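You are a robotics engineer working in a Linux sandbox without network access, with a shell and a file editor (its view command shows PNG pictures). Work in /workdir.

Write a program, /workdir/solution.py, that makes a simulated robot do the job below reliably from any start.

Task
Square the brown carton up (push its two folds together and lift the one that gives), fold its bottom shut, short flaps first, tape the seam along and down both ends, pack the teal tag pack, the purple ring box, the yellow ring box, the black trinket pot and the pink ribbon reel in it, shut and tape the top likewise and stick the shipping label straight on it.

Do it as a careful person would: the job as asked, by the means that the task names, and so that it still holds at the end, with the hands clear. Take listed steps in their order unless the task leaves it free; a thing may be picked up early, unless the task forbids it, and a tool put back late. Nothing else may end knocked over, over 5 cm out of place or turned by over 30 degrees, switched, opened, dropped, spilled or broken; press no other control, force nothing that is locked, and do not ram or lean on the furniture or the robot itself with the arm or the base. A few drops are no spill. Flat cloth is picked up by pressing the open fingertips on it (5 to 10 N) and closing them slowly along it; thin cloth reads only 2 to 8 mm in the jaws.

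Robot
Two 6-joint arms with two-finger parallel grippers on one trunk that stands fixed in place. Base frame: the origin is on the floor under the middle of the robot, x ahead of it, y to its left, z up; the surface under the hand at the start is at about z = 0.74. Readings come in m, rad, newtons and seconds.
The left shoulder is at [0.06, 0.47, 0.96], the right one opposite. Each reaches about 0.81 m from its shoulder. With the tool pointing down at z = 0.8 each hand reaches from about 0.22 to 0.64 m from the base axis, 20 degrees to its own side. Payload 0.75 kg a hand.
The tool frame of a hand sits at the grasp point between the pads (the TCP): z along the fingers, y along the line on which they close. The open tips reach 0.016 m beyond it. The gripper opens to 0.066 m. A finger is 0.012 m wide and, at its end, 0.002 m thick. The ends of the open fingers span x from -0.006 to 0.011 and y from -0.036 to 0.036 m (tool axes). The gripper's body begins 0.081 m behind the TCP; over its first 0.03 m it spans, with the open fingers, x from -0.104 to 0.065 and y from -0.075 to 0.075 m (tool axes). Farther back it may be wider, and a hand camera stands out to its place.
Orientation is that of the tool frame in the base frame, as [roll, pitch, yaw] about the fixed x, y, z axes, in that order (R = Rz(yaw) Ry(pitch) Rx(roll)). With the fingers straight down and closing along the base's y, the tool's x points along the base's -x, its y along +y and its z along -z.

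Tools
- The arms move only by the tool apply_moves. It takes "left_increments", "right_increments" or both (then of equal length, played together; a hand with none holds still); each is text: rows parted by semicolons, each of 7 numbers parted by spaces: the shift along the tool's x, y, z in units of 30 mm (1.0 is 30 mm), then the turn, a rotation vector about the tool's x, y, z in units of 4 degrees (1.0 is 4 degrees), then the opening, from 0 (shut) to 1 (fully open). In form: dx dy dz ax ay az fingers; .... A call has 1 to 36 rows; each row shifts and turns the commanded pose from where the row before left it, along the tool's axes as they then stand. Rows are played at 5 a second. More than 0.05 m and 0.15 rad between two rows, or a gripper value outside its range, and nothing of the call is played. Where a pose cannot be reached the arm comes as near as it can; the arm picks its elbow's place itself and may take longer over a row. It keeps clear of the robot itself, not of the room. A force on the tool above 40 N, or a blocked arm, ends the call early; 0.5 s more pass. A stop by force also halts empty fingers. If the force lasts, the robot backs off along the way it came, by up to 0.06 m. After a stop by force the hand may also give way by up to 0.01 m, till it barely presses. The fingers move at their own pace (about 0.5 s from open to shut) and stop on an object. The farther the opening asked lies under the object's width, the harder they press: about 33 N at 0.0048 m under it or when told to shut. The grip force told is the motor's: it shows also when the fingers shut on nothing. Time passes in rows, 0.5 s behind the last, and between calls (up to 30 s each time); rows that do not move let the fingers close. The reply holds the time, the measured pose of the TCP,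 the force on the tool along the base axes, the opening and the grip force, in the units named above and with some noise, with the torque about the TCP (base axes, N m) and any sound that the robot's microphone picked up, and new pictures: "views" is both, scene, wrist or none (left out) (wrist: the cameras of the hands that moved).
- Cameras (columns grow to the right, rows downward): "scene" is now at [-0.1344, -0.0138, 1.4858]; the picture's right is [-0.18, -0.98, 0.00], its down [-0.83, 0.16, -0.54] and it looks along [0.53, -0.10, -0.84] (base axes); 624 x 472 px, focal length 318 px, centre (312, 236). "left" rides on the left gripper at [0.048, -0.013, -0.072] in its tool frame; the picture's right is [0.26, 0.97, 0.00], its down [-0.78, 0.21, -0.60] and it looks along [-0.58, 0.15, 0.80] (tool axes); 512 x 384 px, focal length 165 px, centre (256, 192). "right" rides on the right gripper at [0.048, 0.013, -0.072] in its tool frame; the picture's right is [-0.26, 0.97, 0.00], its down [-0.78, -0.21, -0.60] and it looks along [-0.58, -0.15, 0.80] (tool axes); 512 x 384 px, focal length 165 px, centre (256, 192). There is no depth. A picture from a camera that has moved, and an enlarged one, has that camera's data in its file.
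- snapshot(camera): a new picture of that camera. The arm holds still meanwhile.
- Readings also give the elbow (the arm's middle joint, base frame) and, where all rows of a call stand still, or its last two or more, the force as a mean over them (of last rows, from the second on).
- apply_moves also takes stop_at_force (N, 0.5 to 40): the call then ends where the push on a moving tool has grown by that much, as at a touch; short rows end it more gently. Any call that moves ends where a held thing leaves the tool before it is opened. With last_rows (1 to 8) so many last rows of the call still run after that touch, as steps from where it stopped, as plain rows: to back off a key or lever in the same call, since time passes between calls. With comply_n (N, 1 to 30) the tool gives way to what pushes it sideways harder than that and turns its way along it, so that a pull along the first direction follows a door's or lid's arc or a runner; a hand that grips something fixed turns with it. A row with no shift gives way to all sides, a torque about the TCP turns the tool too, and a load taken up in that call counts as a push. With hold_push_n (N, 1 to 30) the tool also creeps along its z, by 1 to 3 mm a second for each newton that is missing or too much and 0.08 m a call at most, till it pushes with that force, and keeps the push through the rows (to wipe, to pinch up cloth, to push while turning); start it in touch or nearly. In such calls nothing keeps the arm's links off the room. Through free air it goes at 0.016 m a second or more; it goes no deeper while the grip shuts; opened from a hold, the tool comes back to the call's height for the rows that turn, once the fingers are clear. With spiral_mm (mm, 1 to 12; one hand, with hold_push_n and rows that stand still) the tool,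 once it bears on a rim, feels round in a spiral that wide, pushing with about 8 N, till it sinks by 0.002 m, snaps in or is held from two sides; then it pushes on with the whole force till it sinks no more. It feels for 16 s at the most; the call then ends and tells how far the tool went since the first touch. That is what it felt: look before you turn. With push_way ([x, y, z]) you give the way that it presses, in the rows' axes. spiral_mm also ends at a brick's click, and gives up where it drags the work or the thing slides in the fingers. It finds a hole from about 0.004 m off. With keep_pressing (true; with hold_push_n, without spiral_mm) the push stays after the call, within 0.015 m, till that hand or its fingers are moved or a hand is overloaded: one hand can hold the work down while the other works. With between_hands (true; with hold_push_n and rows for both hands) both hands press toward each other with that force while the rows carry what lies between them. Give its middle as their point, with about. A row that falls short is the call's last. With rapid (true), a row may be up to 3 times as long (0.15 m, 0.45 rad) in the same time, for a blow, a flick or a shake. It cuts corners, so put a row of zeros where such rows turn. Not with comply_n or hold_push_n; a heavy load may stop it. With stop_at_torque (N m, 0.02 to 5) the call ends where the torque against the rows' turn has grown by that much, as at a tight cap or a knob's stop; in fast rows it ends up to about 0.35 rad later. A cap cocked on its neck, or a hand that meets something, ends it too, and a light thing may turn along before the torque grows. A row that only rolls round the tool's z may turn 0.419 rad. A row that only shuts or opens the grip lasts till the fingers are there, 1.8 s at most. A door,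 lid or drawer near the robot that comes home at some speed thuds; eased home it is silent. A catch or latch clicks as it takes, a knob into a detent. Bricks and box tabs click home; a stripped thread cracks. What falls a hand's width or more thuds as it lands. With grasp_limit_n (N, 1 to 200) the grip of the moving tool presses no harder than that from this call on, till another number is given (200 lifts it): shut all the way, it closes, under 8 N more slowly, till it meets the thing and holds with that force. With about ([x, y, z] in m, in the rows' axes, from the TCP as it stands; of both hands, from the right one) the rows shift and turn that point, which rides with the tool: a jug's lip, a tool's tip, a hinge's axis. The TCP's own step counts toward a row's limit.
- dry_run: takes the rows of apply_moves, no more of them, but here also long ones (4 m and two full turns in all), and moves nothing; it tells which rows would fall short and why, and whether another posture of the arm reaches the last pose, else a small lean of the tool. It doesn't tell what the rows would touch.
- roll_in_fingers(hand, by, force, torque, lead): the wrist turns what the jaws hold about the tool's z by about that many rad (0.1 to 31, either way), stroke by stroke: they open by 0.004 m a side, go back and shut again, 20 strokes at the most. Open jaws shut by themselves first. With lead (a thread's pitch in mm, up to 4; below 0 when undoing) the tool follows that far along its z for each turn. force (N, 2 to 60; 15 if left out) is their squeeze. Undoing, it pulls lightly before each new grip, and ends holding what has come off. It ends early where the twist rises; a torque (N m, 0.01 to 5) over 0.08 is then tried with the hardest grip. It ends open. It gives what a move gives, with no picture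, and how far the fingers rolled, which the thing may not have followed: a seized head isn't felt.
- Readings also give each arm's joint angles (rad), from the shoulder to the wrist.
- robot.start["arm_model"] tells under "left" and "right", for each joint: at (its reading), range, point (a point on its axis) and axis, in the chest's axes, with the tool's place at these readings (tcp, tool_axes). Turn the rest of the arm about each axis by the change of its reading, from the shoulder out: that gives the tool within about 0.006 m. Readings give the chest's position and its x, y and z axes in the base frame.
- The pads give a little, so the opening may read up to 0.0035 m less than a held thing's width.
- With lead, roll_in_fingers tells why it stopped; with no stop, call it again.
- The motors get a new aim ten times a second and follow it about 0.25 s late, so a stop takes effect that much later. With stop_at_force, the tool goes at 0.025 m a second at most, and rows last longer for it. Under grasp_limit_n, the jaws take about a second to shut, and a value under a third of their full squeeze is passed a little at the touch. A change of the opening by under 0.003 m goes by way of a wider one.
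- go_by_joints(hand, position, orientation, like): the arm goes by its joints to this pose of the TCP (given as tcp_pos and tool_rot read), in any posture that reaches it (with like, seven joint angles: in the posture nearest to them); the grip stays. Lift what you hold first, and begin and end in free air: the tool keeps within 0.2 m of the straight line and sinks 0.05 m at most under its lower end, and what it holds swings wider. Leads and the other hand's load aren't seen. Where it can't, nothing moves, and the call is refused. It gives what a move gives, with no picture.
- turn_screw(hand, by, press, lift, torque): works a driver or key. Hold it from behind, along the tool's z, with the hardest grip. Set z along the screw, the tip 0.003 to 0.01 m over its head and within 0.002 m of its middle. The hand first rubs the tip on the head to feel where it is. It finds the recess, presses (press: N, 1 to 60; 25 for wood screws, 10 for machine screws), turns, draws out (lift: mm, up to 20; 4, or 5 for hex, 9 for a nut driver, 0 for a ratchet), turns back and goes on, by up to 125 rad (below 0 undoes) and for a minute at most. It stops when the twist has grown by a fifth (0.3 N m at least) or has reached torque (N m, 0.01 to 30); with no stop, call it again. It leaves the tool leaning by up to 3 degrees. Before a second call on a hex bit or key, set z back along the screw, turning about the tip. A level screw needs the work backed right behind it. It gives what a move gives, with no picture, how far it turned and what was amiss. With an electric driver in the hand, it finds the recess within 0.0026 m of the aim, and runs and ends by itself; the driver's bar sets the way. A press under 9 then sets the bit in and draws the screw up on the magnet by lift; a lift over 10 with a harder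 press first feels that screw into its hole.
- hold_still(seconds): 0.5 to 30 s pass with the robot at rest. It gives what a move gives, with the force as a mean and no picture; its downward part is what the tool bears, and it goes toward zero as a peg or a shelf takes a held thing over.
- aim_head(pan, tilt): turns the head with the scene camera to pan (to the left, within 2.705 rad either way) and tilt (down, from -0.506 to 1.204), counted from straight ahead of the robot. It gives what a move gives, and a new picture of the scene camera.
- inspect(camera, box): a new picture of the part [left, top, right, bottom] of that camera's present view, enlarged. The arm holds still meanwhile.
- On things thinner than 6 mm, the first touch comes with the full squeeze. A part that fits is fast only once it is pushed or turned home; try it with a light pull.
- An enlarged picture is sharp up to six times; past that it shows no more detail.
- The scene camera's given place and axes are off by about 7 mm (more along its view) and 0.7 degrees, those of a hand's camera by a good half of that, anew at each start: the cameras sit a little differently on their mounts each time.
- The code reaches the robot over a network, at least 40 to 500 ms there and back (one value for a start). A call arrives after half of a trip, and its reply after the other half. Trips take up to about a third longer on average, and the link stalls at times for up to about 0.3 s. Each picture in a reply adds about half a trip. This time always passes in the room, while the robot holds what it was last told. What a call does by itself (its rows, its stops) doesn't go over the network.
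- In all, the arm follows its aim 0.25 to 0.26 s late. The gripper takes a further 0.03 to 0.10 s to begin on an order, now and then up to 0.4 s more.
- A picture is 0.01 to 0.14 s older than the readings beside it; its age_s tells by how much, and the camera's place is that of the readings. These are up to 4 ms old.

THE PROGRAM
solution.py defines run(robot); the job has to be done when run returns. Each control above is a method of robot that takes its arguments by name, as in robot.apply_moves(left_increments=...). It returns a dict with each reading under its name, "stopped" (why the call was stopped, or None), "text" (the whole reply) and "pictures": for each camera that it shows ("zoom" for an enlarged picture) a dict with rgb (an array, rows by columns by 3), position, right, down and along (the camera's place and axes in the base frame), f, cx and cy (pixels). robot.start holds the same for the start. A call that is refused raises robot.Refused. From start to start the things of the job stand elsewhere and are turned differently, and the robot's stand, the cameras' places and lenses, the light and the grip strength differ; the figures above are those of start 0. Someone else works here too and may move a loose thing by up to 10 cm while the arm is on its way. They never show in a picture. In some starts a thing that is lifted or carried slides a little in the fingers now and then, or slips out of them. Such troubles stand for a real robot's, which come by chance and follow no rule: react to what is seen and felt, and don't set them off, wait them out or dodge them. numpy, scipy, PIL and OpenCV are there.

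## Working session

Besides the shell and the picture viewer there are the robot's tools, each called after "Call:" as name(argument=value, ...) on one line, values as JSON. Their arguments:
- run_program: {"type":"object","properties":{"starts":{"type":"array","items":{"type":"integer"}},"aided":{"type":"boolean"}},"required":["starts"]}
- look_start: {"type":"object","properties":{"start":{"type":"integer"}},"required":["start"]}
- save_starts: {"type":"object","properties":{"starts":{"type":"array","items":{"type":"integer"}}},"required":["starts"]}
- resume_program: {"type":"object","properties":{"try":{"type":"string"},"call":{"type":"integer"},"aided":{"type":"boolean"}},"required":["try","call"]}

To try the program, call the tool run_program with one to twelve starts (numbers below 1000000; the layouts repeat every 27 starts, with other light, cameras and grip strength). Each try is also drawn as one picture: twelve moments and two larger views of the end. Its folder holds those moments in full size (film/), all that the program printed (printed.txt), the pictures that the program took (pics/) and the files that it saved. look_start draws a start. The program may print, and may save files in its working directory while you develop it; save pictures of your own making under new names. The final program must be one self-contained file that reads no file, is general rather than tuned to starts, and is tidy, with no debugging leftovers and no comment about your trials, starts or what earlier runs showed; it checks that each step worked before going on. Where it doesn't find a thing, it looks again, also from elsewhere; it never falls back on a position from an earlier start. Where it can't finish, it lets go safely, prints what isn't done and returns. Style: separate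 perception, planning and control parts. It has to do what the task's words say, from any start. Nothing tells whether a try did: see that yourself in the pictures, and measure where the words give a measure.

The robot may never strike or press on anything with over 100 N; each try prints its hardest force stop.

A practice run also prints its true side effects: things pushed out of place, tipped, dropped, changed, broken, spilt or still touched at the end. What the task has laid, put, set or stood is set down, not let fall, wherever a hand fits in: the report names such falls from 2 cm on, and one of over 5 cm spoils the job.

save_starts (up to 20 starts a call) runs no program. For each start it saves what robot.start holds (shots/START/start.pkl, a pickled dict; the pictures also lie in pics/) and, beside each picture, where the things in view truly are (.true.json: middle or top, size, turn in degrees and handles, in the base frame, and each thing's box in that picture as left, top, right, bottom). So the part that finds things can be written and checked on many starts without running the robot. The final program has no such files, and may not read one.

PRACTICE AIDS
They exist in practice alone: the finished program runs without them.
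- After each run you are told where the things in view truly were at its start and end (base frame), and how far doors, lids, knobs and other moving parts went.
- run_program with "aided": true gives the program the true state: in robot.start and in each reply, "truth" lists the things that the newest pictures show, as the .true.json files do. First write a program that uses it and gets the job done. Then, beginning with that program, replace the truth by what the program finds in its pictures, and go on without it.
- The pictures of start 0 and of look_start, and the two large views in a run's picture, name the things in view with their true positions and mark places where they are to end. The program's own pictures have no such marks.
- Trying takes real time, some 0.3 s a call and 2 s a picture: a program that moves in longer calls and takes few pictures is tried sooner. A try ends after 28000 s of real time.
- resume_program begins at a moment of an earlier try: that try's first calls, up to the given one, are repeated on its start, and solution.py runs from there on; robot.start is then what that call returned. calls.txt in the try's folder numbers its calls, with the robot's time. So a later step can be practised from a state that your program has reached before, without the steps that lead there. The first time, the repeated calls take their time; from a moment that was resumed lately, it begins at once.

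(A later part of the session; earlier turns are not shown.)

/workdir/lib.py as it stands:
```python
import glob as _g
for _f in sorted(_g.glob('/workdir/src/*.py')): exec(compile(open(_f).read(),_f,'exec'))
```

```bash
cd /workdir && cat src/d_edges.py && cat exp/x.py exp/gun_common.py tmp/gh2.py
```

```text
# ======================================================================================
# Perception: laying wire figures of things on the edges in a picture
# ======================================================================================

class Figure:
    """Lines to be seen (pairs of ends), and the panels (corner and two sides) that may hide them."""

    def __init__(self, lines=(), panels=()):
        self.lines, self.panels = np.reshape(lines, (-1, 2, 3)), np.reshape(panels, (-1, 3, 3))

    def __add__(self, other):
        return Figure(np.r_[self.lines, other.lines], np.r_[self.panels, other.panels])

    def placed(self, frame):
        return Figure(frame.at(self.lines), self.panels @ frame.R.T + np.outer((1, 0, 0), frame.p))

    @classmethod
    def panel(cls, corner, a, b, sides=4):
        ends = [corner, corner + b, corner + a + b, corner + a, corner]
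        return cls(list(zip(ends, ends[1:]))[:sides], [corner, a, b])

    @classmethod
    def oblong(cls, length, width, height):
        return cls(cls.panel(vec(-length / 2, -width / 2, height), length * X, width * Y).lines)

    @classmethod
    def block(cls, low, high):
        sides, figure = np.diag(high - low), cls()
        for k in range(3):
            a, b = sides[k - 1], sides[k - 2]
            figure += cls.panel(low, a, b, sides=0) + cls.panel(high, -a, -b, sides=0)
            figure += cls([(corner, corner + sides[k]) for corner in (low, low + a, low + b, low + a + b)])
        return figure

    @classmethod
    def ring(cls, centre, radius):
        ends = [centre + radius * heading(angle) for angle in np.linspace(0, 2 * math.pi, 25)]
        return cls(list(zip(ends, ends[1:])))

    @classmethod
    def drum(cls, centre, radius, half):
        low, high = cls.ring(centre - half * Z, radius), cls.ring(centre + half * Z, radius)
        return low + high + cls(panels=[(a, b - a, 2 * half * Z) for a, b in low.lines])

    def stations(self, spacing):
        """Evenly spread places on the lines, as (line, share of its length)."""
        counts = np.maximum(1, np.round(np.linalg.norm(self.lines[:, 1] - self.lines[:, 0], axis=1) / spacing))
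        return np.repeat(np.arange(len(counts)), counts.astype(int)), np.concatenate([(np.arange(n) + 0.5) / n for n in counts])

    def points(self, stations):
        line, share = stations
        return self.lines[line, 0] + share[:, None] * (self.lines[line, 1] - self.lines[line, 0])

    def hides(self, points, eye):
        corner, a, b = self.panels.transpose(1, 0, 2)
        normal = np.cross(a, b)
        normal /= np.linalg.norm(normal, axis=1, keepdims=True)
        front, behind = ((eye - corner) * normal).sum(1), ((corner - points[:, None]) * normal).sum(2)
        through = (front * behind > 0) & (np.abs(behind) > 0.0025)
        hit = eye + (points - eye)[:, None] * (front / np.where(through, front + behind, 1))[..., None] - corner
        for side in (a, b):
            through &= np.abs((hit * side).sum(2) / (side * side).sum(1) - 0.5) < 0.51
        return through.any(1)

    def distance(self, points):
        """How near the points come to the panels."""
        corner, a, b = self.panels.transpose(1, 0, 2)
        off = points[:, None] - corner
        for side in (a, b):
            off = off - side * np.clip((off * side).sum(2) / (side * side).sum(1), 0, 1)[..., None]
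        return np.linalg.norm(off, axis=2).min()


class Edges:
    """How plainly (0 to 1) a picture shows a straight edge, by direction and pixel."""

    WAYS, FAINT, CHANCE = 12, 0.07, 0.25

    def __init__(self, picture, unknown=None):
        self.picture = picture
        logs = cv2.GaussianBlur(np.log(picture.rgb.astype(np.float32) + 15), (0, 0), 0.8)
        right, down = cv2.Sobel(logs, -1, 1, 0, scale=0.35), cv2.Sobel(logs, -1, 0, 1, scale=0.35)
        steps = []
        for angle in np.arange(self.WAYS) * math.pi / self.WAYS:
            run = np.round(5 * heading(angle)[:2]).astype(int)
            line = cv2.line(np.zeros((11, 11), np.float32), 5 - run, 5 + run, 1)
            step = cv2.filter2D(down * math.cos(angle) - right * math.sin(angle), -1, line / line.sum())
            steps.append(cv2.transform(step * step, np.ones((1, 3), np.float32)))
        peak = cv2.dilate(np.max(steps, 0), np.ones((3, 3))) + 1e-9
        self.sharp = np.square(steps) / (peak * (peak + self.FAINT ** 2))
        self.known = np.ones(self.sharp.shape, bool) & (True if unknown is None else ~unknown)

    def spread(self, pixels):
        """The map with each edge widened by so many pixels a side, less what chance gives."""
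        size = 2 * round(pixels) + 1
        return self.known * np.array([cv2.blur(cv2.dilate(way, np.ones((size, size))), (size, size)) - self.CHANCE
                                      for way in self.sharp])

    def read(self, table, x, y, tangents):
        """The table's values at the pixels, for edges in these directions; nought outside the picture."""
        way = np.round(np.arctan2(tangents[..., 1], tangents[..., 0]) * self.WAYS / math.pi).astype(int) % self.WAYS
        height, width = self.known.shape[1:]
        inside = (x >= 0) & (x < width) & (y >= 0) & (y < height)
        return np.take(table, ((way * height + y.astype(int)) * width + x.astype(int)) * inside) * inside


class Match:
    """The values for which a shape (a function from values to a Figure) lies best on a picture's edges."""

    STEP, SPACING = 0.005, 0.007

    def __init__(self, edges, shape, guess, doubt):
        self.edges, self.picture, self.shape = edges, edges.picture, shape
        self.guess, self.doubt = np.array(guess, float), np.array(doubt, float)
        self.values = self.guess.copy()
        figure = shape(self.guess)
        self.stations = figure.stations(self.SPACING)
        self.scale = self.picture.f / self.picture.pose.local(figure.lines.mean((0, 1)))[2]
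        self.size = np.linalg.norm(np.ptp(figure.lines.reshape(-1, 3), axis=0)) / 2
        self.wide = edges.spread(0.6 * self.STEP * self.scale)
        self.quality = self.score = 0.0

    def view(self, values):
        """The figure's points, their lines' directions in the picture, and how much each point counts.

        Points that fall together in the picture share one count.
        """
        figure = self.shape(values)
        points, ends = figure.points(self.stations), figure.lines[self.stations[0]]
        run = self.picture.pixels(ends[:, 1]) - self.picture.pixels(ends[:, 0])
        tangents = run / (np.linalg.norm(run, axis=1, keepdims=True) + 1e-9)
        seen = ~figure.hides(points, self.picture.pose.p)
        pixels = self.picture.pixels(points[seen]) / (self.SPACING * self.scale)
        pairs = spatial.cKDTree(np.c_[pixels, 2 * tangents[seen] ** 2]).query_pairs(0.7, output_type='ndarray')
        weight = np.zeros(len(points))
        weight[seen] = 1 / (1 + np.bincount(pairs.ravel(), minlength=seen.sum()))
        return points, tangents, weight

    def rough(self, values):
        points, tangents, weight = self.view(values)
        return (self.edges.read(self.wide, *self.picture.pixels(points).T, tangents) - Edges.CHANCE) @ weight

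    def places(self, reach, swing, count):
        """The best few values that differ from the guess by a level shift and a turn (the first three values)."""
        steps = np.arange(-round(reach / self.STEP), round(reach / self.STEP) + 1) * self.STEP
        shifts = np.stack(np.meshgrid(steps, steps, [0], indexing='ij'), -1) @ self.picture.pose.R
        turns = np.linspace(-swing, swing, 1 + 2 * math.ceil(swing / min(0.2, 2 * self.STEP / self.size)))
        scores = []
        for angle in turns:
            points, tangents, weight = self.view(self.guess + angle * np.eye(len(self.guess))[2])
            used = np.flatnonzero(weight)[::1 + np.count_nonzero(weight) // 200]
            local = self.picture.pose.local(points[used]).T.astype(np.float32)[:, None, None]
            x, y, z = local + np.moveaxis(shifts, -1, 0).astype(np.float32)
            z = np.maximum(z, 0.01)
            x, y = (float(centre) + float(self.picture.f) * side / z for centre, side in zip(self.picture.centre, (x, y)))
            scores.append(self.edges.read(self.wide, x, y, tangents[used]) @ weight[used] * weight.sum() / weight[used].sum())
        scores = np.array(scores)
        peaks = np.argwhere(scores == ndimage.maximum_filter(scores, 5))
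        best = peaks[np.argsort(-scores[tuple(peaks.T)])[:count]]
        return [np.r_[self.guess[:3] + (steps[i], steps[j], turns[k]), self.guess[3:]] for k, i, j in best
                if scores.max() - scores[k, i, j] <= 0.25 * abs(scores.max())]

    def scan(self, values, index, options):
        """The values with one of them set to the best of its options."""
        trials = np.tile(values, (len(options), 1))
        trials[:, index] = options
        offs = (options - self.guess[index]) / self.doubt[index]
        return trials[np.argmax([self.rough(trial) for trial in trials] - 0.6 * offs ** 2)]

    def refine(self, values):
        """Draw the lines onto the nearest edges, looking less and less far to their sides."""
        sides = np.arange(-12, 12.1, 0.5)
        for window in np.geomspace(max(2.0, self.STEP * self.scale), 1.5, 12):
            points, tangents, weight = self.view(values)
            pixels, normals = self.picture.pixels(points), tangents[:, ::-1] * (-1, 1)
            weight = weight * self.edges.read(self.edges.known, *pixels.T, tangents)
            found = self.edges.read(self.edges.sharp, *(pixels.T[..., None] + normals.T[..., None] * sides), tangents[:, None])
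            pull = found * np.exp(-0.5 * (sides / window) ** 2)
            miss = pull @ sides / (pull.sum(1) + 1e-6)
            trust = np.sqrt(weight * pull.max(1)) / (2 * window)
            slopes = np.transpose([((self.picture.pixels(self.shape(values + step).points(self.stations)) - pixels) * normals).sum(1)
                                   for step in 1e-3 * np.diag(self.doubt)]) / 1e-3
            change = np.linalg.lstsq(np.r_[slopes * trust[:, None], np.eye(len(values))],
                                     np.r_[1.3 * miss * trust, (self.guess - values) / self.doubt], rcond=None)[0]
            values = values + change * self.doubt
        plain = (found * np.exp(-0.5 * (sides / max(2.0, 0.002 * self.scale)) ** 2)).max(1)
        return values, (plain - Edges.CHANCE) @ weight, plain @ weight / (weight.sum() + 10)

    def solve(self, starts=None, scanned=None):
        """Refine from each start, trying the options in {index: options} on the way, and keep the best."""
        results = []
        for values in [self.guess] if starts is None else starts:
            for _ in range(2 if scanned else 1):
                for index, options in (scanned or {}).items():
                    values = self.scan(values, index, options)
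                values, score, quality = self.refine(values)
            results.append((values, score, quality))
        self.values, self.score, self.quality = max(results, key=lambda result: result[1])
        return self


def ggrip(a, x=-0.188, z=0.003): return Pose((x, 0.033, z), tool_axes(vec(cos(a), 0, -sin(a)), -Y))
def inhand(job, tag, guess):
    d = job.driver; job.eyes.zoom(d.right.pose.p, 0.25); P = d.right.pose; g = truegun(P @ guess)
    if g is None: print(tag, 'no truth'); return guess
    h = g.inv() @ P
    print('  %s tcp %s alpha %.1f side %.1f %.1f w%.1f q%s' % (tag, (h.p * 1000).round(), deg(math.atan2(-h.R[2, 2], h.R[0, 2])), deg(h.R[0, 1]), deg(h.R[2, 1]), d.right.width * 1000, np.degrees(d.right.joints).round()))
    return h.inv()

def run(robot):
    job = begin(robot); d = job.driver; model = ARMS['right']; mouth = job.carton.mouth; top, wall = TAPE_TOP, TAPE_WALL
    q = job.gun_posture()
    d.glide({'right': [model.carried(q, 0.17 * Z), model.carried(q, 0.04 * Z)]})
    d.glide({'right': model.carried(q, 0.001 * Z)}, speed=0.04)
    d.right.carry(); d.grip('right', 0.05); job.clear_off(['right'])
    job.gun = job.see(GUN, job.gun.p, 0.12, ['right'])
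    a, q = max(((a, q) for a in range(52, 72) for q in model.postures(job.gun @ GUN_LYING @ ggrip(a))), key=lambda o: min(model.margin(o[1]), 0.5) - 0.002 * o[0] + 0.05 * (o[1][4] > 0))
    print('pick', a, np.degrees(q).round())
    high = model.carried(q, vec(-0.02, 0, 0.13)); bent = high.copy(); bent[4] = max(high[4], 0.4)
    d.glide({'right': [bent, high, model.carried(q, vec(-0.01, 0, 0.05))]}, opening=OPEN)
    d.glide({'right': q}, speed=0.06)
    d.grip('right', SHUT, grasp_limit_n=9)
    hold = inhand(job, 'gripped', ggrip(a).inv())
    d.right.carry(GUN_WEIGHT, hold.at(GUN_CENTRE), hold.p)
    for up in (0.06, 0.09, 0.12):
        d.glide({'right': model.carried(q, up * Z)}, speed=0.05)
        hold = inhand(job, 'up %.2f' % up, hold)
    d.grip('right', SHUT, grasp_limit_n=200); d.call('hold_still', seconds=1)
    hold = inhand(job, 'firm', hold); keep(job.eyes.look('right'), 'wrist')
    job.hold = hold; d.right.carry(GUN_WEIGHT, hold.at(GUN_CENTRE), hold.p)
    shown = gun_pose(job.carton.place, 0.03, 0.23, 15).shifted(-0.2 * Y)
    d.glide({'right': [model.carried(q, 0.17 * Z), model.solve(shown @ hold.inv())]})
    job.hold = hold = inhand(job, 'shown', hold); keep(job.eyes.zoom(shown.at(-0.15, 0.03, 0), 0.2), 'shown'); keep(job.eyes.look('right'), 'wrist2')
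    job.mark('roll')
    P = lambda x, z, l: gun_pose(mouth, x, z, l) @ job.hold.inv()
    d.go({'right': [P(0.15, 0.03, 16).shifted(-0.1 * Y), P(0.15, 0.02, 16), P(0.14, -0.03, 6), P(0.138, -0.05, 1)]})
    job.roll(wall, -0.045, 0)
    for f in (5, 8, 10, 12): job.roll(wall, -0.045, 0, (-f, 0), rest=2)
    for z in (-0.035, -0.025, -0.015, -0.005): job.roll(wall, z, 1, (-12, 0))
    inhand(job, 'pressed', hold); keep(job.eyes.look('right'), 'wrist3')
    job.roll(wall + 0.003, -0.005, 5)
    for spot in ((wall + 0.001, top + 0.005, 13), (0.10, top + 0.008, 13)): job.roll(*spot)
    inhand(job, 'eased', hold)
    job.roll(0.10, top, 12, (0, -7), rest=1)
    job.roll(0.112, top, 12, (0, -7))
    for x in (0.09, 0.07, 0.05, 0.03): job.roll(x, top, 12 + 100 * (0.112 - x), (-1, -7))
    d.go({'left': [straddle(mouth, 0.05), straddle(mouth, 0.07).shifted(vec(-0.03, 0.12, 0))]})
    for x in (0.01, -0.01, -0.035): job.roll(x, top, 12 + 100 * (0.112 - x), (-1, -7))
    d.glide({'left': d.left.nearest(top_pin(mouth, 0.07).shifted(0.05 * Y))})
    d.go({'left': top_pin(mouth, 0.02)})
    d.move({'left': top_pin(mouth, 0)}, speed=0.04, push={'left': -20 * Z})
    for x, l in ((-0.06, 33), (-0.08, 39), (-0.1, 45), (-0.12, 49)): job.roll(x, top, l, (-1, -7))
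    inhand(job, 'top', hold); job.mark('edge')
    job.roll(-0.135, 0.008, 52, (-2, -4))
    job.roll(-0.13, -0.003, 57)
    for f in (3, 6, 8, 10): job.roll(-wall, -0.003, 57, (f, 0), rest=1)
    for z in (-0.015, -0.025, -0.035, -0.045): job.roll(-wall, z, 57, (10, -1))
    inhand(job, 'near', hold); keep(job.eyes.look('right'), 'wrist4')
    for lean in (48, 42, 37, 33):
        job.roll(-wall, -0.048, lean, (4, 0))
        if 'snap' in d.heard: break
    job.roll(-0.15, -0.05, 45); job.roll(-0.165, -0.03, 52)
    d.go({'right': P(-0.165, -0.01, 55).shifted(-0.14 * Y)}, speed=0.05)
    inhand(job, 'off', hold)
    job.clear_off(['left'])
    keep(job.eyes.zoom(mouth.at(0, 0, -0.02), 0.16), 'far'); job.mark('taped')
    print('ALL DONE')
def ggrip(a, x=-0.188, z=0.003): return Pose((x, 0.033, z), tool_axes(vec(cos(a), 0, -sin(a)), -Y))
def inhand(job, tag, guess):
    d = job.driver; job.eyes.zoom(d.right.pose.p, 0.25); P = d.right.pose; g = truegun(P @ guess)
    if g is None: print(tag, 'no truth'); return guess
    h = g.inv() @ P
    print('  %s tcp %s alpha %.1f side %.1f %.1f w%.1f q%s' % (tag, (h.p * 1000).round(), deg(math.atan2(-h.R[2, 2], h.R[0, 2])), deg(h.R[0, 1]), deg(h.R[2, 1]), d.right.width * 1000, np.degrees(d.right.joints).round()))
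    return h.inv()
import sys; sys.path.insert(0,'/workdir/tmp')
from gh import *
def face(kr=0.013,kz=0.029,front=-0.167,hz=0.015,w=0.0105,ri=0.0375):
    ends=[vec(-0.225,0.033-w,hz),vec(front,0.033-w,hz),vec(front,0.033+w,hz),vec(-0.225,0.033+w,hz)]
    return Figure.ring(HUB+0.024*Z,0.054)+Figure.ring(HUB+0.024*Z,ri)+Figure.ring(HUB+kz*Z,kr)+Figure(list(zip(ends,ends[1:])))
def fit(pic,tool,hold,F):
    def slipped(values): return Pose(R=hold.R) @ nudge(values) @ Pose(-hold.inv().p)
    m=Match(Edges(pic),lambda v: F.placed(tool@slipped(v)),np.zeros(6),(0.008,0.002,0.005,0.12,0.15,0.12))
    trials=[vec(x,0,0,-k*b,a,b) for x in (-0.005,0,0.005,0.01) for a in np.arange(-0.32,0.1,0.04) for b in np.arange(-0.2,0.21,0.04) for k in (0,0.5,1)]
    trials.sort(key=m.rough)
    m.solve(trials[-5:])
    return m,slipped(m.values)
def draw(pic,m,n):
    im=cv2.resize(pic.rgb,None,fx=2,fy=2,interpolation=cv2.INTER_CUBIC); pts,tg,w=m.view(m.values)
    for p,k in zip(pic.pixels(pts)*2,w):
        if k>0 and abs(p).max()<3000: cv2.circle(im,(int(p[0]),int(p[1])),2,(0,255,0),-1)
    cv2.imwrite('tmp/%s.png'%n,im[:600,150:750,::-1])
if __name__=='__main__':
  for n in ('wrist','wrist2','wrist3','wrist4'):
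    pic=loadpic('runs/078_start2/%s.pic'%n); tool=pic.pose@mount.inv(); t=time.time()
    m,h=fit(pic,tool,ggrip(36).inv(),face())
    print(n,round(m.quality,2),desc(h),round(time.time()-t,1),m.values); draw(pic,m,n)
```

```bash
cd /workdir && cat src/a_geom.py src/c_cameras.py
```

```text
import math

import cv2
import numpy as np
from scipy import ndimage, optimize, sparse, spatial
from scipy.spatial.transform import Rotation

# ======================================================================================
# Geometry and kinematics
# ======================================================================================

X, Y, Z = np.eye(3)
HANDS = ('left', 'right')
TABLE = 0.74
rad, deg = math.radians, math.degrees


class Trouble(Exception):
    """A step could not be done."""


def vec(*values):
    return np.array(values, float)


def sin(degrees):
    return math.sin(rad(degrees))


def cos(degrees):
    return math.cos(rad(degrees))


def unit(v):
    return np.asarray(v, float) / np.linalg.norm(v)


def turn(axis, angle):
    x, y, z = unit(axis)
    cross = np.array([[0, -z, y], [z, 0, -x], [-y, x, 0]])
    return np.eye(3) + math.sin(angle) * cross + (1 - math.cos(angle)) * cross @ cross


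def rotvec(matrix):
    return Rotation.from_matrix(matrix).as_rotvec()


def wrap(angle, period=2 * math.pi):
    return (angle + period / 2) % period - period / 2


def heading(angle):
    return vec(math.cos(angle), math.sin(angle), 0)


def bearing(v):
    return math.atan2(v[1], v[0])


class Pose:
    """A rigid frame: place p and axes R (columns)."""

    def __init__(self, p=(0, 0, 0), R=None):
        self.p = np.array(p, float)
        self.R = np.eye(3) if R is None else np.array(R, float)

    def __matmul__(self, other):
        return Pose(self.p + self.R @ other.p, self.R @ other.R)

    def __repr__(self):
        return '%s pointing %s' % (self.p.round(3), self.R[:, 2].round(2))

    @property
    def yaw(self):
        return bearing(self.R[:, 0])

    def inv(self):
        return Pose(-self.R.T @ self.p, self.R.T)

    def at(self, *local):
        """Local point(s) in the outer frame."""
        return np.asarray(local[0] if len(local) == 1 else local, float) @ self.R.T + self.p

    def local(self, point):
        return (np.asarray(point, float) - self.p) @ self.R

    def shifted(self, shift):
        return Pose(self.p + shift, self.R)

    def backed(self, distance):
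        """The pose drawn back along its own z."""
        return self.shifted(-distance * self.R[:, 2])

    def turned(self, axis, angle, about=None):
        about = self.p if about is None else about
        R = turn(axis, angle)
        return Pose(about + R @ (self.p - about), R @ self.R)

    def toward(self, other, share):
        step = Rotation.from_rotvec(share * rotvec(self.R.T @ other.R)).as_matrix()
        return Pose(self.p + share * (other.p - self.p), self.R @ step)

    def gap(self, other):
        return np.linalg.norm(other.p - self.p), np.linalg.norm(rotvec(self.R.T @ other.R))


def level(x, y, yaw, z=TABLE):
    return Pose((x, y, z), turn(Z, yaw))


def nudge(six):
    """The pose given by a shift and a rotation vector."""
    return Pose(six[:3], Rotation.from_rotvec(six[3:6]).as_matrix())


def tool_axes(fingers, closing):
    """Tool axes with z along `fingers` and y as near to `closing` as can be."""
    z = unit(fingers)
    y = unit(closing - z * (closing @ z))
    return np.column_stack([np.cross(y, z), y, z])


class ArmModel:
    """Closed-form kinematics of one arm, with the joints counted as on the right arm."""

    UPPER, FORE, HAND, CRANK = 0.3059, 0.300, 0.1997, 0.1965
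    LOW = vec(-2.9, -1.73, 0.1, -2.9, -1.75, -2.9)
    HIGH = vec(2.9, 1.17, 3.0, 2.9, 2.1, 2.9)
    FLANGE = np.array([[0., 0, 1], [0, 1, 0], [-1, 0, 0]])

    def __init__(self, hand):
        side = -1 if hand == 'left' else 1
        self.shoulder = vec(0.06, -0.47 * side, 0.96)
        self.signs = vec(side, 1, 1, side, 1, side)

    def from_reading(self, angles):
        return np.delete(np.asarray(angles, float), 2) * self.signs

    def to_reading(self, q):
        return [float(a) for a in np.insert(q * self.signs, 2, 0.0)]

    def links(self, q):
        """Elbow, wrist and tool pose at joint angles q."""
        waist = turn(Z, q[0])
        lean = q[1] + self.CRANK
        elbow = self.shoulder + self.UPPER * waist @ vec(math.sin(lean), 0, math.cos(lean))
        fore = waist @ turn(Y, q[1] + q[2] - math.pi / 2)
        wrist = elbow + self.FORE * fore[:, 0]
        R = fore @ turn(X, q[3]) @ turn(Y, q[4]) @ turn(X, q[5]) @ self.FLANGE
        return elbow, wrist, Pose(wrist + self.HAND * R[:, 2], R)

    def tool(self, q):
        return self.links(q)[2]

    def torques(self, q, force, point):
        """Joint torques that exert the force at a point given in the tool's frame."""
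        here = self.tool(q).at(point)
        return np.array([(self.tool(q + step).at(point) - here) @ force / 1e-5 for step in 1e-5 * np.eye(6)])

    def postures(self, pose):
        """Both wrist postures that reach the pose (joint limits aside), or none."""
        d = pose.p - self.HAND * pose.R[:, 2] - self.shoulder
        span = np.linalg.norm(d)
        if not 0.03 < span < self.UPPER + self.FORE:
            return []
        inner = math.acos((self.UPPER ** 2 + span ** 2 - self.FORE ** 2) / (2 * self.UPPER * span))
        knee = math.acos((self.UPPER ** 2 + self.FORE ** 2 - span ** 2) / (2 * self.UPPER * self.FORE))
        lean = math.atan2(math.hypot(d[0], d[1]), d[2]) - inner
        q0, q1, q2 = bearing(d), lean - self.CRANK, math.pi - knee + self.CRANK
        M = (turn(Z, q0) @ turn(Y, q1 + q2 - math.pi / 2)).T @ pose.R @ self.FLANGE.T
        bend = math.acos(np.clip(M[0, 0], -1, 1))
        q3, q5 = math.atan2(M[1, 0], -M[2, 0]), math.atan2(M[0, 1], M[0, 2])
        return [vec(q0, q1, q2, q3, bend, q5),
                vec(q0, q1, q2, wrap(q3 + math.pi), -bend, wrap(q5 + math.pi))]

    def margin(self, q):
        """How far (rad) the posture is from joint ends and from the stretched elbow."""
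        return min(np.min(q - self.LOW), np.min(self.HIGH - q), q[2] - self.CRANK - 0.1)

    def solve(self, pose, near=None):
        """The posture nearest to `near` (else, where its joints allow, the one with the wrist bent forward), or None."""
        options = self.postures(pose)
        if not options:
            return None
        if near is None:
            return max(options, key=lambda q: min(self.margin(q), 0.2) + 0.01 * (q[4] > 0))
        options = [near + wrap(q - near) for q in options]
        return min(options, key=lambda q: np.abs(q - near).sum())

    def ease(self, q, poses):
        """The least room (rad, up to 0.3) that the joints have on the way from q through the poses."""
        least = 0.3
        for pose in poses:
            q = self.solve(pose, q)
            if q is None:
                return -1.0
            least = min(least, self.margin(q), q[2] - self.CRANK - 0.3)
        return least

    def start_for(self, poses):
        """The posture at the first pose from which the others are best reached, or None."""
        return max(self.postures(poses[0]), key=lambda q: min(self.ease(q, poses), 0.2) + 0.01 * (q[4] > 0), default=None)

    def chain(self, poses):
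        """Postures for the poses, with the wrist bent the same way in all."""
        postures = [self.start_for(poses)]
        for pose in poses[1:]:
            postures.append(self.solve(pose, postures[-1]))
        return postures

    def reaches(self, poses):
        return any(self.ease(q, poses) > 0.1 for q in self.postures(poses[0]))

    def carried(self, q, shift):
        """The posture that shifts the tool, as far as it can, without moving the wrist's joints."""
        goal = self.tool(q).p + shift
        low, high = self.LOW[:3] + (0, 0.02, 0.4), self.HIGH[:3] - 0.02
        arm = optimize.least_squares(lambda a: self.tool(np.r_[a, q[3:]]).p - goal, np.clip(q[:3], low, high), bounds=(low, high))
        return np.r_[arm.x, q[3:]]

    @staticmethod
    def stops(q, goal):
        """Postures on the way to the goal, such that the two rolls rest while the wrist is straight."""
        if q[4] * goal[4] >= 0:
            return [goal]
        crossing = q + (goal - q) * q[4] / (q[4] - goal[4])
        before, after = crossing.copy(), crossing.copy()
        before[4], after[4] = np.clip((q[4], goal[4]), -0.35, 0.35)
        return [before, after, goal]


ARMS = {hand: ArmModel(hand) for hand in HANDS}
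# ======================================================================================
# Perception: pictures, and the calibration of cameras and joints against one another
# ======================================================================================

class Picture:
    """An image with the pose (x right, y down, z along) and lens of the camera that took it."""

    def __init__(self, rgb, pose, f, centre, gains=None):
        self.rgb, self.pose, self.f, self.centre, self.gains = rgb, pose, f, np.array(centre, float), gains

    @classmethod
    def given(cls, data):
        axes = Rotation.from_matrix(np.column_stack([data['right'], data['down'], data['along']]))
        return cls(np.asarray(data['rgb']), Pose(data['position'], axes.as_matrix()), data['f'],
                   (data['cx'], data['cy']))

    def pixels(self, points):
        """Where the points show; far outside the image for those behind the camera."""
        local = self.pose.local(points)
        return self.centre + self.f * local[..., :2] / np.maximum(local[..., 2:], 1e-3)

    def shows(self, points, border=2):
        pixels = self.pixels(points)
        return np.all((pixels > border) & (pixels < np.array(self.rgb.shape[1::-1]) - border), -1)

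    def sample(self, points):
        """Colours at an image-shaped array of points."""
        pixels = np.clip(self.pixels(points) - 0.5, -10, 5000).astype(np.float32)
        return cv2.remap(self.rgb, pixels[..., 0], pixels[..., 1], cv2.INTER_LINEAR, borderMode=cv2.BORDER_REPLICATE)


def grid(frame, xs, ys, step):
    """Points on a frame's x-y plane: x along the columns, y down the rows."""
    x, y = np.meshgrid(np.arange(*xs, step), np.arange(*ys, step))
    return frame.at(np.stack([x, y, np.zeros_like(x)], -1))


class Features:
    """SIFT features of a picture, taken after warping it onto a plane so that all views look alike."""

    STEP = 0.0012

    def __init__(self, picture, points):
        grey = cv2.cvtColor(picture.sample(points), cv2.COLOR_RGB2GRAY)
        keys, codes = cv2.SIFT_create(600, contrastThreshold=0.02).detectAndCompute(
            grey, picture.shows(points, 4).astype(np.uint8))
        small = [i for i, key in enumerate(keys) if key.size < 14]
        self.spots = np.array([keys[i].pt for i in small], np.float32).reshape(-1, 2)
        self.angles = np.array([keys[i].angle for i in small])
        self.sizes = np.array([keys[i].size for i in small])
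        if small:
            self.codes = np.sqrt(codes[small] / codes[small].sum(1, keepdims=True))
            places = points[0, 0] + self.spots @ np.array([points[0, 1] - points[0, 0], points[1, 0] - points[0, 0]])
            self.flat = (picture.pixels(places) - picture.centre) / picture.f

    def matches(self, other, slack):
        """Index pairs of features that look alike and agree with one plane to within `slack`."""
        if min(len(self.spots), len(other.spots)) < 8:
            return []
        unlike = 2 - 2 * self.codes @ other.codes.T
        i, j = np.nonzero(unlike < 0.32)
        fits = ((np.linalg.norm(self.spots[i] - other.spots[j], axis=1) < 0.09 / self.STEP)
                & (np.abs(wrap(self.angles[i] - other.angles[j], 360)) < 25)
                & (np.abs(np.log(self.sizes[i] / other.sizes[j])) < 0.4))
        table = np.full(unlike.shape, 4, np.float32)
        table[i[fits], j[fits]] = unlike[i[fits], j[fits]]
        i, j = np.arange(len(table)), table.argmin(1)
        best, second = np.partition(table, 1, axis=1)[:, :2].T
        clear = (table.argmin(0)[j] == i) & (best < 0.16) & (best < 0.5 * second)
        i, j = i[clear], j[clear]
        if len(i) < 8:
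            return []
        agree = cv2.findHomography(self.spots[i], other.spots[j], cv2.RANSAC, slack / self.STEP)[1]
        return list(zip(i[agree[:, 0] > 0], j[agree[:, 0] > 0])) if agree is not None and agree.sum() >= 7 else []


def feature_tracks(pictures):
    """Sightings of points common to several pictures: (picture index, track index, ray slopes)."""
    upright = Pose((0.63, 0, TABLE), tool_axes(vec(0.87, 0, -0.5), vec(-0.5, 0, -0.87)))
    level = Pose((0, 0, TABLE + 0.015), tool_axes(-Z, -X))
    planes = [(grid(upright, (-0.25, 0.5), (-0.42, 0.06), Features.STEP), 0.003),
              (grid(level, (-0.38, 0.6), (-0.72, -0.2), Features.STEP), 0.01)]
    sightings, links = {}, []
    for plane, (points, slack) in enumerate(planes):
        found = [Features(picture, points) for picture in pictures]
        for a, b in zip(*np.triu_indices(len(found), 1)):
            for pair in found[a].matches(found[b], slack):
                keys = [(view, plane, *found[view].flat[k].round(5)) for view, k in zip((a, b), pair)]
                links.append([sightings.setdefault(key, len(sightings)) for key in keys])
    if not links:
        raise Trouble('the cameras see nothing in common')
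    graph = sparse.coo_matrix((np.ones(len(links)), np.transpose(links)), shape=(len(sightings),) * 2)
    track = sparse.csgraph.connected_components(graph, directed=False)[1]
    table = np.array(list(sightings))
    view = table[:, 0].astype(int)
    length = np.bincount(track)
    distinct = np.bincount(np.unique(np.c_[track, view], axis=0)[:, 0])
    keep = ((length >= 3) & (length == distinct))[track]
    return view[keep], np.unique(track[keep], return_inverse=True)[1], table[keep, 2:]


class Calibration:
    """Joint offsets and camera mounts, found by making the rays of all cameras meet."""

    SPREAD = np.r_[np.tile([0.03] * 6 + [0.004] * 3 + [0.008] * 3, 2), [0.007] * 3, [0.012] * 3]

    def __init__(self):
        self.values = np.zeros(len(self.SPREAD))
        self.views = []  # (camera, its pose as given, joint readings)
        self.tracks = None
        self.touches = {}  # hand: (joint readings, a point of the tool, its true height)

    def offsets(self, hand):
        return self.values[12 * HANDS.index(hand):][:6]

    def true_pose(self, camera, given, read_joints):
        """Where a camera truly stood that was reported at `given`."""
        if camera == 'scene':
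            return given @ nudge(self.values[24:])
        model = ARMS[camera]
        mount = model.tool(read_joints).inv() @ given @ nudge(self.values[12 * HANDS.index(camera) + 6:])
        return model.tool(read_joints + self.offsets(camera)) @ mount

    def misses(self, weight):
        """By what angle each ray misses the point where the rays of its track come nearest."""
        view, track, flat = self.tracks
        poses = [self.true_pose(*shot) for shot in self.views]
        origin = np.array([pose.p for pose in poses])[view]
        ray = np.einsum('nij,nj->ni', np.array([pose.R for pose in poses])[view], np.c_[flat, np.ones(len(flat))])
        ray /= np.linalg.norm(ray, axis=1, keepdims=True)
        across = (np.eye(3) - ray[:, :, None] * ray[:, None, :]) * weight[:, None, None]
        gather = sparse.csr_matrix((np.ones(len(track)), (track, np.arange(len(track)))))
        normal = (gather @ across.reshape(-1, 9)).reshape(-1, 3, 3) + 1e-6 * np.eye(3)
        pull = gather @ np.einsum('nij,nj->ni', across, origin) + 1e-6 * vec(0.6, 0, 0.8)
        seen = np.linalg.solve(normal, pull[..., None])[track, :, 0] - origin
        return np.cross(ray, seen) / np.linalg.norm(seen, axis=1, keepdims=True)

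    def fit(self):
        """Fit the values to the tracks and touches. Returns their doubt (m) at the tools."""
        def costs(values):
            self.values = values
            heights = [(ARMS[hand].tool(joints + self.offsets(hand)).at(point)[2] - height) / 0.001
                       for hand, (joints, point, height) in self.touches.items()]
            return np.r_[(self.misses(weight) * np.sqrt(weight)[:, None]).ravel() / 0.004, heights, values / self.SPREAD]

        weight, values = np.ones(len(self.tracks[0])), self.values
        for _ in range(10):
            now = costs(values)
            slopes = np.transpose([(costs(values + step) - now) / 1e-6 for step in 1e-6 * np.eye(len(values))])
            self.values = values = values - np.linalg.lstsq(slopes, now, rcond=None)[0]
            miss = np.linalg.norm(self.misses(weight), axis=1)
            weight = 1 / (1 + (miss / (2 * np.median(miss))) ** 2)
        spread = np.sqrt(np.diag(np.linalg.inv(slopes.T @ slopes)))
        print('calibration', len(miss), np.bincount(self.tracks[0]), round(np.median(miss), 4), (0.4 * spread[[0, 1, 2, 12, 13, 14]].max() * 1000).round(1))  # DEV
        return 0.4 * spread[[0, 1, 2, 12, 13, 14]].max() + np.median(miss)


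class Eyes:
    """Takes pictures whose camera poses are the true ones."""

    TABLE_COLOUR = vec(190, 150, 110)

    def __init__(self, driver):
        self.driver = driver
        self.calibration = Calibration()
        self.gains = {}  # for each camera, what gives the table its usual colour
        self.head = None

    def aim_head(self, pan, tilt):
        self.head = Picture.given(self.driver.call('aim_head', pan=pan, tilt=tilt)['pictures']['scene'])

    def raw(self, camera, box=None):
        """A shot as the robot reports it: (camera, picture, joint readings)."""
        if box is None:
            data = self.driver.call('snapshot', camera=camera)['pictures'][camera]
        else:
            data = self.driver.call('inspect', camera=camera, box=box)['pictures']['zoom']
        joints = self.driver.arms[camera].read_joints if camera in HANDS else None
        return camera, Picture.given(data), joints

    def corrected(self, shot):
        camera, picture, joints = shot
        return Picture(picture.rgb, self.calibration.true_pose(camera, picture.pose, joints), picture.f,
                       picture.centre, self.gains.get(camera))

    def look(self, camera):
        return self.corrected(self.raw(camera))

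    def box_around(self, point, radius):
        """The part of the head camera's view that holds a ball, shaped like the whole view."""
        head = self.corrected(('scene', self.head, None))
        size = np.array(head.rgb.shape[1::-1])
        half = np.minimum(size / size[1] * head.f * radius / head.pose.local(point)[2], size / 2)
        middle = np.clip(head.pixels(point), half, size - half)
        return [int(round(v)) for v in (*(middle - half), *(middle + half))]

    def zoom(self, point, radius):
        """An enlarged picture of the head camera around a point."""
        return self.corrected(self.raw('scene', self.box_around(point, radius)))

    def learn(self, shots):
        """Calibrate by shots of the same things from many places. Returns the doubt (m) that is left."""
        self.calibration.views = [(camera, picture.pose, joints) for camera, picture, joints in shots]
        self.calibration.tracks = feature_tracks([picture for _, picture, _ in shots])
        table = grid(level(0, 0, 0), (0.3, 0.6), (-0.6, 0), 0.004)
        for name in ('scene', *HANDS):
            colours = [picture.sample(table)[picture.shows(table)] for camera, picture, _ in shots if camera == name]
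            self.gains[name] = self.TABLE_COLOUR / np.median(np.concatenate(colours), 0)
        return self.refit()

    def refit(self):
        doubt = self.calibration.fit()
        for hand, arm in self.driver.arms.items():
            arm.set_offsets(self.calibration.offsets(hand))
        return doubt
```

```bash
cd /workdir && ./lg 078 2 | head -120; cat tmp/gh.py; cat tmp/ed.py; cat build.py; ls exp; cat exp/to3.py
```

```text
== step 3 call 245 t 501 roll
   roll  124 -45  0 [0, 0] e[ 4 -1 -8] [  2  -3 -11] 21.6  F [10.4  6.2 -1.4] M [-0.02, 0.0, -0.02] lean -0
   roll  124 -45  0 [-5, 0] e[-8  2 -8] [  0   1 -13] 22.4  F [ 3.9  0.9 -5.2] M [0.02, -0.7, -0.05] lean 1
   roll  124 -45  0 [-8, 0] e[-17   8  -8] [  1  11 -16] 22.6  F [14.   5.4 -2.6] M [-0.16, -0.72, 0.05] lean 4
   roll  124 -45  0 [-10, 0] e[-18   8  -7] [ -1   7 -15] 23.2  F [ 6.2 -0.5 -7.6] M [0.11, -1.42, -0.09] lean 3
   roll  124 -45  0 [-12, 0] e[-22   9  -6] [  2   4 -15] 24.2  F [ 8.4  0.5 -5.7] M [0.08, -1.46, -0.04] lean 5
   roll  124 -35  1 [-12, 0] e[-25   8 -11] [  0  -1 -19] 24.3  F [13.4  3.5 -3.5] M [0.16, -1.34, -0.03] lean 5
   roll  124 -25  1 [-12, 0] e[-27  10  -3] [  1  -2 -11] 24.6 rip F [-3.6 -6.  -7.9] M [0.09, -1.04, 0.08] lean 6
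   roll  124 -15  1 [-12, 0] e[-27  11  -4] [  1  -1 -11] 24.6  F [-3.5 -5.8 -8. ] M [0.02, -1.05, 0.06] lean 6
   roll  124  -5  1 [-12, 0] e[-28  12  -4] [  0   0 -11] 24.6 rip F [-2.5 -6.1 -8.8] M [0.05, -0.92, 0.06] lean 6
  pressed tcp [-195.   33.    2.] alpha 39.1 side -8.7 -8.5 w24.6 q[ 32.  43.  26.  31.  92. -51.]
   roll  127  -5  5 [0, 0] e[-3  4 -8] [ -3  -1 -15] 22.2 rip F [ 2.8  1.7 -5.3] M [0.04, 0.18, 0.0] lean 5
   roll  125  20 13 [0, 0] e[ 2  2 -5] [  2  -5 -12] 22.2  F [ 8.9  4.7 -0.5] M [0.03, 0.27, 0.01] lean 13
   roll  100  23 13 [0, 0] e[ 2  0 -3] [ 3 -6 -9] 22.2  F [ 6.6  4.6 -0.2] M [0.0, 0.18, 0.09] lean 13
  eased tcp [-197.   33.    0.] alpha 37.1 side 0.3 -1.5 w22.2 q[ 37.  18.  63.  22.  69. -59.]
   roll  100  15 12 [0, -7] e[2 2 4] [ 4 -3 -1] 22.2 rip F [0.6 0.1 8.9] M [-0.13, 0.02, -0.01] lean 13
   roll  112  15 12 [0, -7] e[-1  6  5] [-5  0 -2] 22.2  F [-5. -3.  5.] M [-0.01, 0.28, -0.04] lean 11
   roll   90  15 14 [-1, -7] e[ 12 -17 -17] [ 33 -22 -21] 22.8  F [11.8  4.5 -2. ] M [0.07, -0.8, 0.18] lean 20
   roll   70  15 16 [-1, -7] e[ 18 -16  -8] [ 48 -35  -7] 25.0  F [8.6 3.  1.5] M [-0.2, -0.75, 0.09] lean 26
   roll   50  15 18 [-1, -7] e[ 1 -1 -1] [ 30 -22   0] 24.9  F [4.5 2.9 5.3] M [-0.03, -0.35, 0.09] lean 27
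   roll   30  15 20 [-1, -7] e[ 1 -1 -2] [ 32 -21   0] 24.9  F [4.6 2.8 4.5] M [-0.07, -0.32, 0.04] lean 29
   roll   10  15 22 [-1, -7] e[-1  0 -2] [ 30 -23   0] 24.9  F [4.1 3.3 4.4] M [-0.07, -0.39, 0.1] lean 31
   roll  -10  15 24 [-1, -7] e[-1 -1 -4] [ 28 -24   0] 24.9  F [3.9 3.2 3.6] M [-0.07, -0.27, 0.04] lean 33
  #271 heard: snap
   roll  -35  15 26 [-1, -7] e[ 0 -1 -4] [ 30 -24   1] 24.9 snap F [3.4 4.3 2.5] M [-0.08, -0.28, 0.06] lean 36
   roll  -60  15 33 [-1, -7] e[ 1 -1 -1] [ 12 -43   1] 22.4  F [2.2 3.4 4.3] M [-0.02, -0.41, 0.1] lean 37
   roll  -80  15 39 [-1, -7] e[ 1 -1 -3] [ 14 -42   1] 22.4  F [1.7 4.6 2.7] M [-0.04, -0.42, 0.11] lean 44
   roll -100  15 45 [-1, -7] e[ 1 -2 -7] [ 15 -44   1] 22.8  F [1.9 1.2 4.2] M [-0.03, -0.51, 0.14] lean 51
   roll -120  15 49 [-1, -7] e[ 0 -3 -8] [ 14 -44   0] 22.8  F [ 1.  -0.7  3.1] M [-0.06, -0.5, 0.11] lean 55
  top tcp [-198.   35.   -2.] alpha 46.3 side -5.2 -2.6 w22.8 q[104. -13. 123. -64.  56.  30.]
== step 3 call 279 t 556 edge
   roll -135   8 52 [-2, -4] e[ -5  -4 -12] [ -8 -43 -21] 22.1  F [ 0.   1.3 -1.9] M [0.05, 0.4, 0.03] lean 50
   roll -130  -3 57 [0, 0] e[ 2  1 -1] [  2 -39  -9] 22.0  F [-1.   0.1 -1.1] M [-0.01, 0.64, -0.01] lean 57
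   roll -124  -3 57 [3, 0] e[6 1 0] [ -4 -33 -19] 23.3  F [-5.   3.6 -4.7] M [0.1, 0.83, -0.2] lean 52
   roll -124  -3 57 [6, 0] e[11 -1  2] [ -6 -38 -22] 24.2  F [-5.7  3.2 -4.5] M [0.23, 0.98, -0.06] lean 51
   roll -124  -3 57 [8, 0] e[15 -2  5] [ -7 -39 -23] 24.7  F [-5.8  3.4 -5.4] M [0.24, 1.03, 0.01] lean 50
   roll -124  -3 57 [10, 0] e[19 -5  8] [ -6 -43 -23] 25.7  F [-5.9  2.2 -3.9] M [0.22, 1.23, 0.01] lean 49
   roll -124 -15 57 [10, -1] e[18 -7  4] [ -7 -48 -28] 25.8  F [-6.1  0.5 -0.5] M [0.08, 1.04, -0.26] lean 48
   roll -124 -25 57 [10, -1] e[19 -7  5] [ -9 -47 -29] 25.8  F [-7.1  0.7 -1.6] M [0.07, 1.01, -0.29] lean 47
   roll -124 -35 57 [10, -1] e[19 -8  4] [ -8 -47 -27] 25.8  F [-6.5  0.2 -1.6] M [0.04, 0.97, -0.29] lean 48
   roll -124 -45 57 [10, -1] e[19 -7  4] [ -7 -46 -28] 25.8  F [-6.2  0.9 -1. ] M [0.06, 0.98, -0.27] lean 48
  near tcp [-200.   34.   -4.] alpha 49.3 side 11.1 9.2 w25.8 q[109.  -2. 132. -82.  61.  53.]
   roll -124 -48 48 [4, 0] e[17 -6  5] [-13 -45 -24] 25.8  F [-0.8 -0.3 -7.3] M [0.13, 0.27, -0.05] lean 39
   roll -124 -48 42 [4, 0] e[13  0  5] [-19 -41 -20] 25.8  F [-3.3  0.7 -5.5] M [0.03, 0.36, -0.11] lean 33
   roll -124 -48 37 [4, 0] e[9 2 4] [-26 -38 -18] 25.8  F [-4.  -0.3 -4.1] M [0.01, 0.47, -0.15] lean 28
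   roll -124 -48 33 [4, 0] e[7 4 6] [-28 -37 -13] 25.8  F [-4.9  0.  -4.2] M [0.09, 0.52, -0.08] lean 24
   roll -150 -50 45 [0, 0] e[ 7 -1 -1] [-12 -27 -24] 24.0  F [ 0.5  0.6 -2. ] M [0.03, 0.36, 0.08] lean 38
   roll -165 -30 52 [0, 0] e[ 7 -2 -2] [ -9 -29 -26] 24.0  F [ 3.3 -3.3 -4.4] M [0.0, 0.37, 0.02] lean 46
  off tcp [-202.   32.   -5.] alpha 43.1 side 7.4 3.2 w24.0 q[137. -28. 145. -64.  84.  49.]
== step 3 call 301 t 591 taped
ALL DONE
import sys; sys.path.insert(0,'/workdir')
from lib import *
import lib, time
ck=lambda n: unplain(pickle.load(open("runs/%s.pkl"%n,"rb")))
st=ck("078_start2/ck_0245roll"); cal=st['eyes']['calibration']
def ggrip(a, x=-0.192, z=-0.001): return Pose((x, 0.033, z), tool_axes(vec(cos(a), 0, -sin(a)), -Y))
# camera in tool
import json,glob
mount=Pose((0.048,0.013,-0.072),Rotation.from_matrix(np.column_stack([(-0.26,0.97,0),(-0.78,-0.21,-0.60),(-0.58,-0.15,0.80)])).as_matrix())
for f in sorted(glob.glob('runs/078_start2/pics/*right.json'))[-1:]: print(open(f).read()[:600])
mount=mount@nudge(cal.values[18:24]); print(cal.values[18:24])
def desc(hold):
    h=hold.inv(); return 'tcp %s alpha %.1f side %.1f %.1f roller %s'%((h.p*1000).round(), deg(math.atan2(-h.R[2,2],h.R[0,2])), deg(h.R[0,1]),deg(h.R[2,1]),(hold.p*1000).round())
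if __name__=='__main__':
  for n in ('wrist','wrist2','wrist3','wrist4'):
    pic=loadpic('runs/078_start2/%s.pic'%n); tool=pic.pose@mount.inv(); hold=ggrip(36).inv()
    t=time.time()
    def slipped(values): return Pose(R=hold.R) @ nudge(values) @ Pose(-hold.inv().p)
    m=Match(Edges(pic),lambda v: GUN_FIGURE.placed(tool@slipped(v)),np.zeros(6),(0.006,0.002,0.004,0.1,0.1,0.1))
    m.solve(scanned={4:np.linspace(-0.3,0.3,31),5:np.linspace(-0.25,0.25,26)})
    print(n,round(m.quality,2),desc(slipped(m.values)),round(time.time()-t,1))
    im=cv2.resize(pic.rgb,None,fx=2,fy=2,interpolation=cv2.INTER_CUBIC); pts,tg,w=m.view(m.values)
    for p,k in zip(pic.pixels(pts)*2,w):
        if k>0 and abs(p).max()<3000: cv2.circle(im,(int(p[0]),int(p[1])),2,(0,255,0),-1)
    cv2.imwrite('tmp/%s.png'%n,im[:,150:750,::-1])
def sub(f,a,b,n=1):
    f={'M':'src/m_plan.py','P':'src/p_job.py','A':'src/a_geom.py','B':'src/b_control.py','C':'src/c_cameras.py','D':'src/d_edges.py','E':'src/e_things.py','Z':'src/z_dev.py'}.get(f,f)
    f=f if f.startswith('/') else '/workdir/'+f
    s=open(f).read(); assert s.count(a)>=1,(f,a)
    if n==1: assert s.count(a)==1,(f,a,s.count(a))
    open(f,'w').write(s.replace(a,b))
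def between(f,a,z,b):
    """replace from the start of a up to (not including) z"""
    f={'M':'src/m_plan.py','P':'src/p_job.py','A':'src/a_geom.py','B':'src/b_control.py','C':'src/c_cameras.py','D':'src/d_edges.py','E':'src/e_things.py','Z':'src/z_dev.py'}.get(f,f)
    f='/workdir/'+f; s=open(f).read(); assert s.count(a)==1,(a,s.count(a)); i=s.index(a); j=s.index(z,i+1)
    open(f,'w').write(s[:i]+b+s[j:])
#!/usr/bin/env python3
"""build.py exp/x.py [runs/NNN/ck_tag.pkl]  -> solution.py (dev build)"""
import sys,glob,base64
src=''.join(open(f).read() for f in sorted(glob.glob('/workdir/src/*.py')))
res=None
if len(sys.argv)>2:
    res=base64.b64encode(open(glob.glob(sys.argv[2])[0],'rb').read()).decode()
src+='\nRESUME = %r\n'%res+open(sys.argv[1]).read()
open('/workdir/solution.py','w').write(src)
compile(src,'solution.py','exec')
common.py
e1.py
e10.py
e11.py
e12.py
e13.py
e14.py
e15.py
e16.py
e17.py
e18.py
e19.py
e2.py
e20.py
e21.py
e22.py
e23.py
e24.py
e25.py
e26.py
e27.py
e28.py
e29.py
e3.py
e30.py
e31.py
e32.py
e33.py
e34.py
e35.py
e36.py
e37.py
e38.py
e39.py
e4.py
e40.py
e41.py
e42.py
e43.py
e44.py
e45.py
e46.py
e47.py
e5.py
e6.py
e7.py
e8.py
e9.py
gun_common.py
to1.py
to10.py
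to11.py
to12.py
to2.py
to3.py
to4.py
to5.py
to6.py
to7.py
to8.py
to9.py
x.py
def run(robot):
    carry_on(begin(robot), 3)
```

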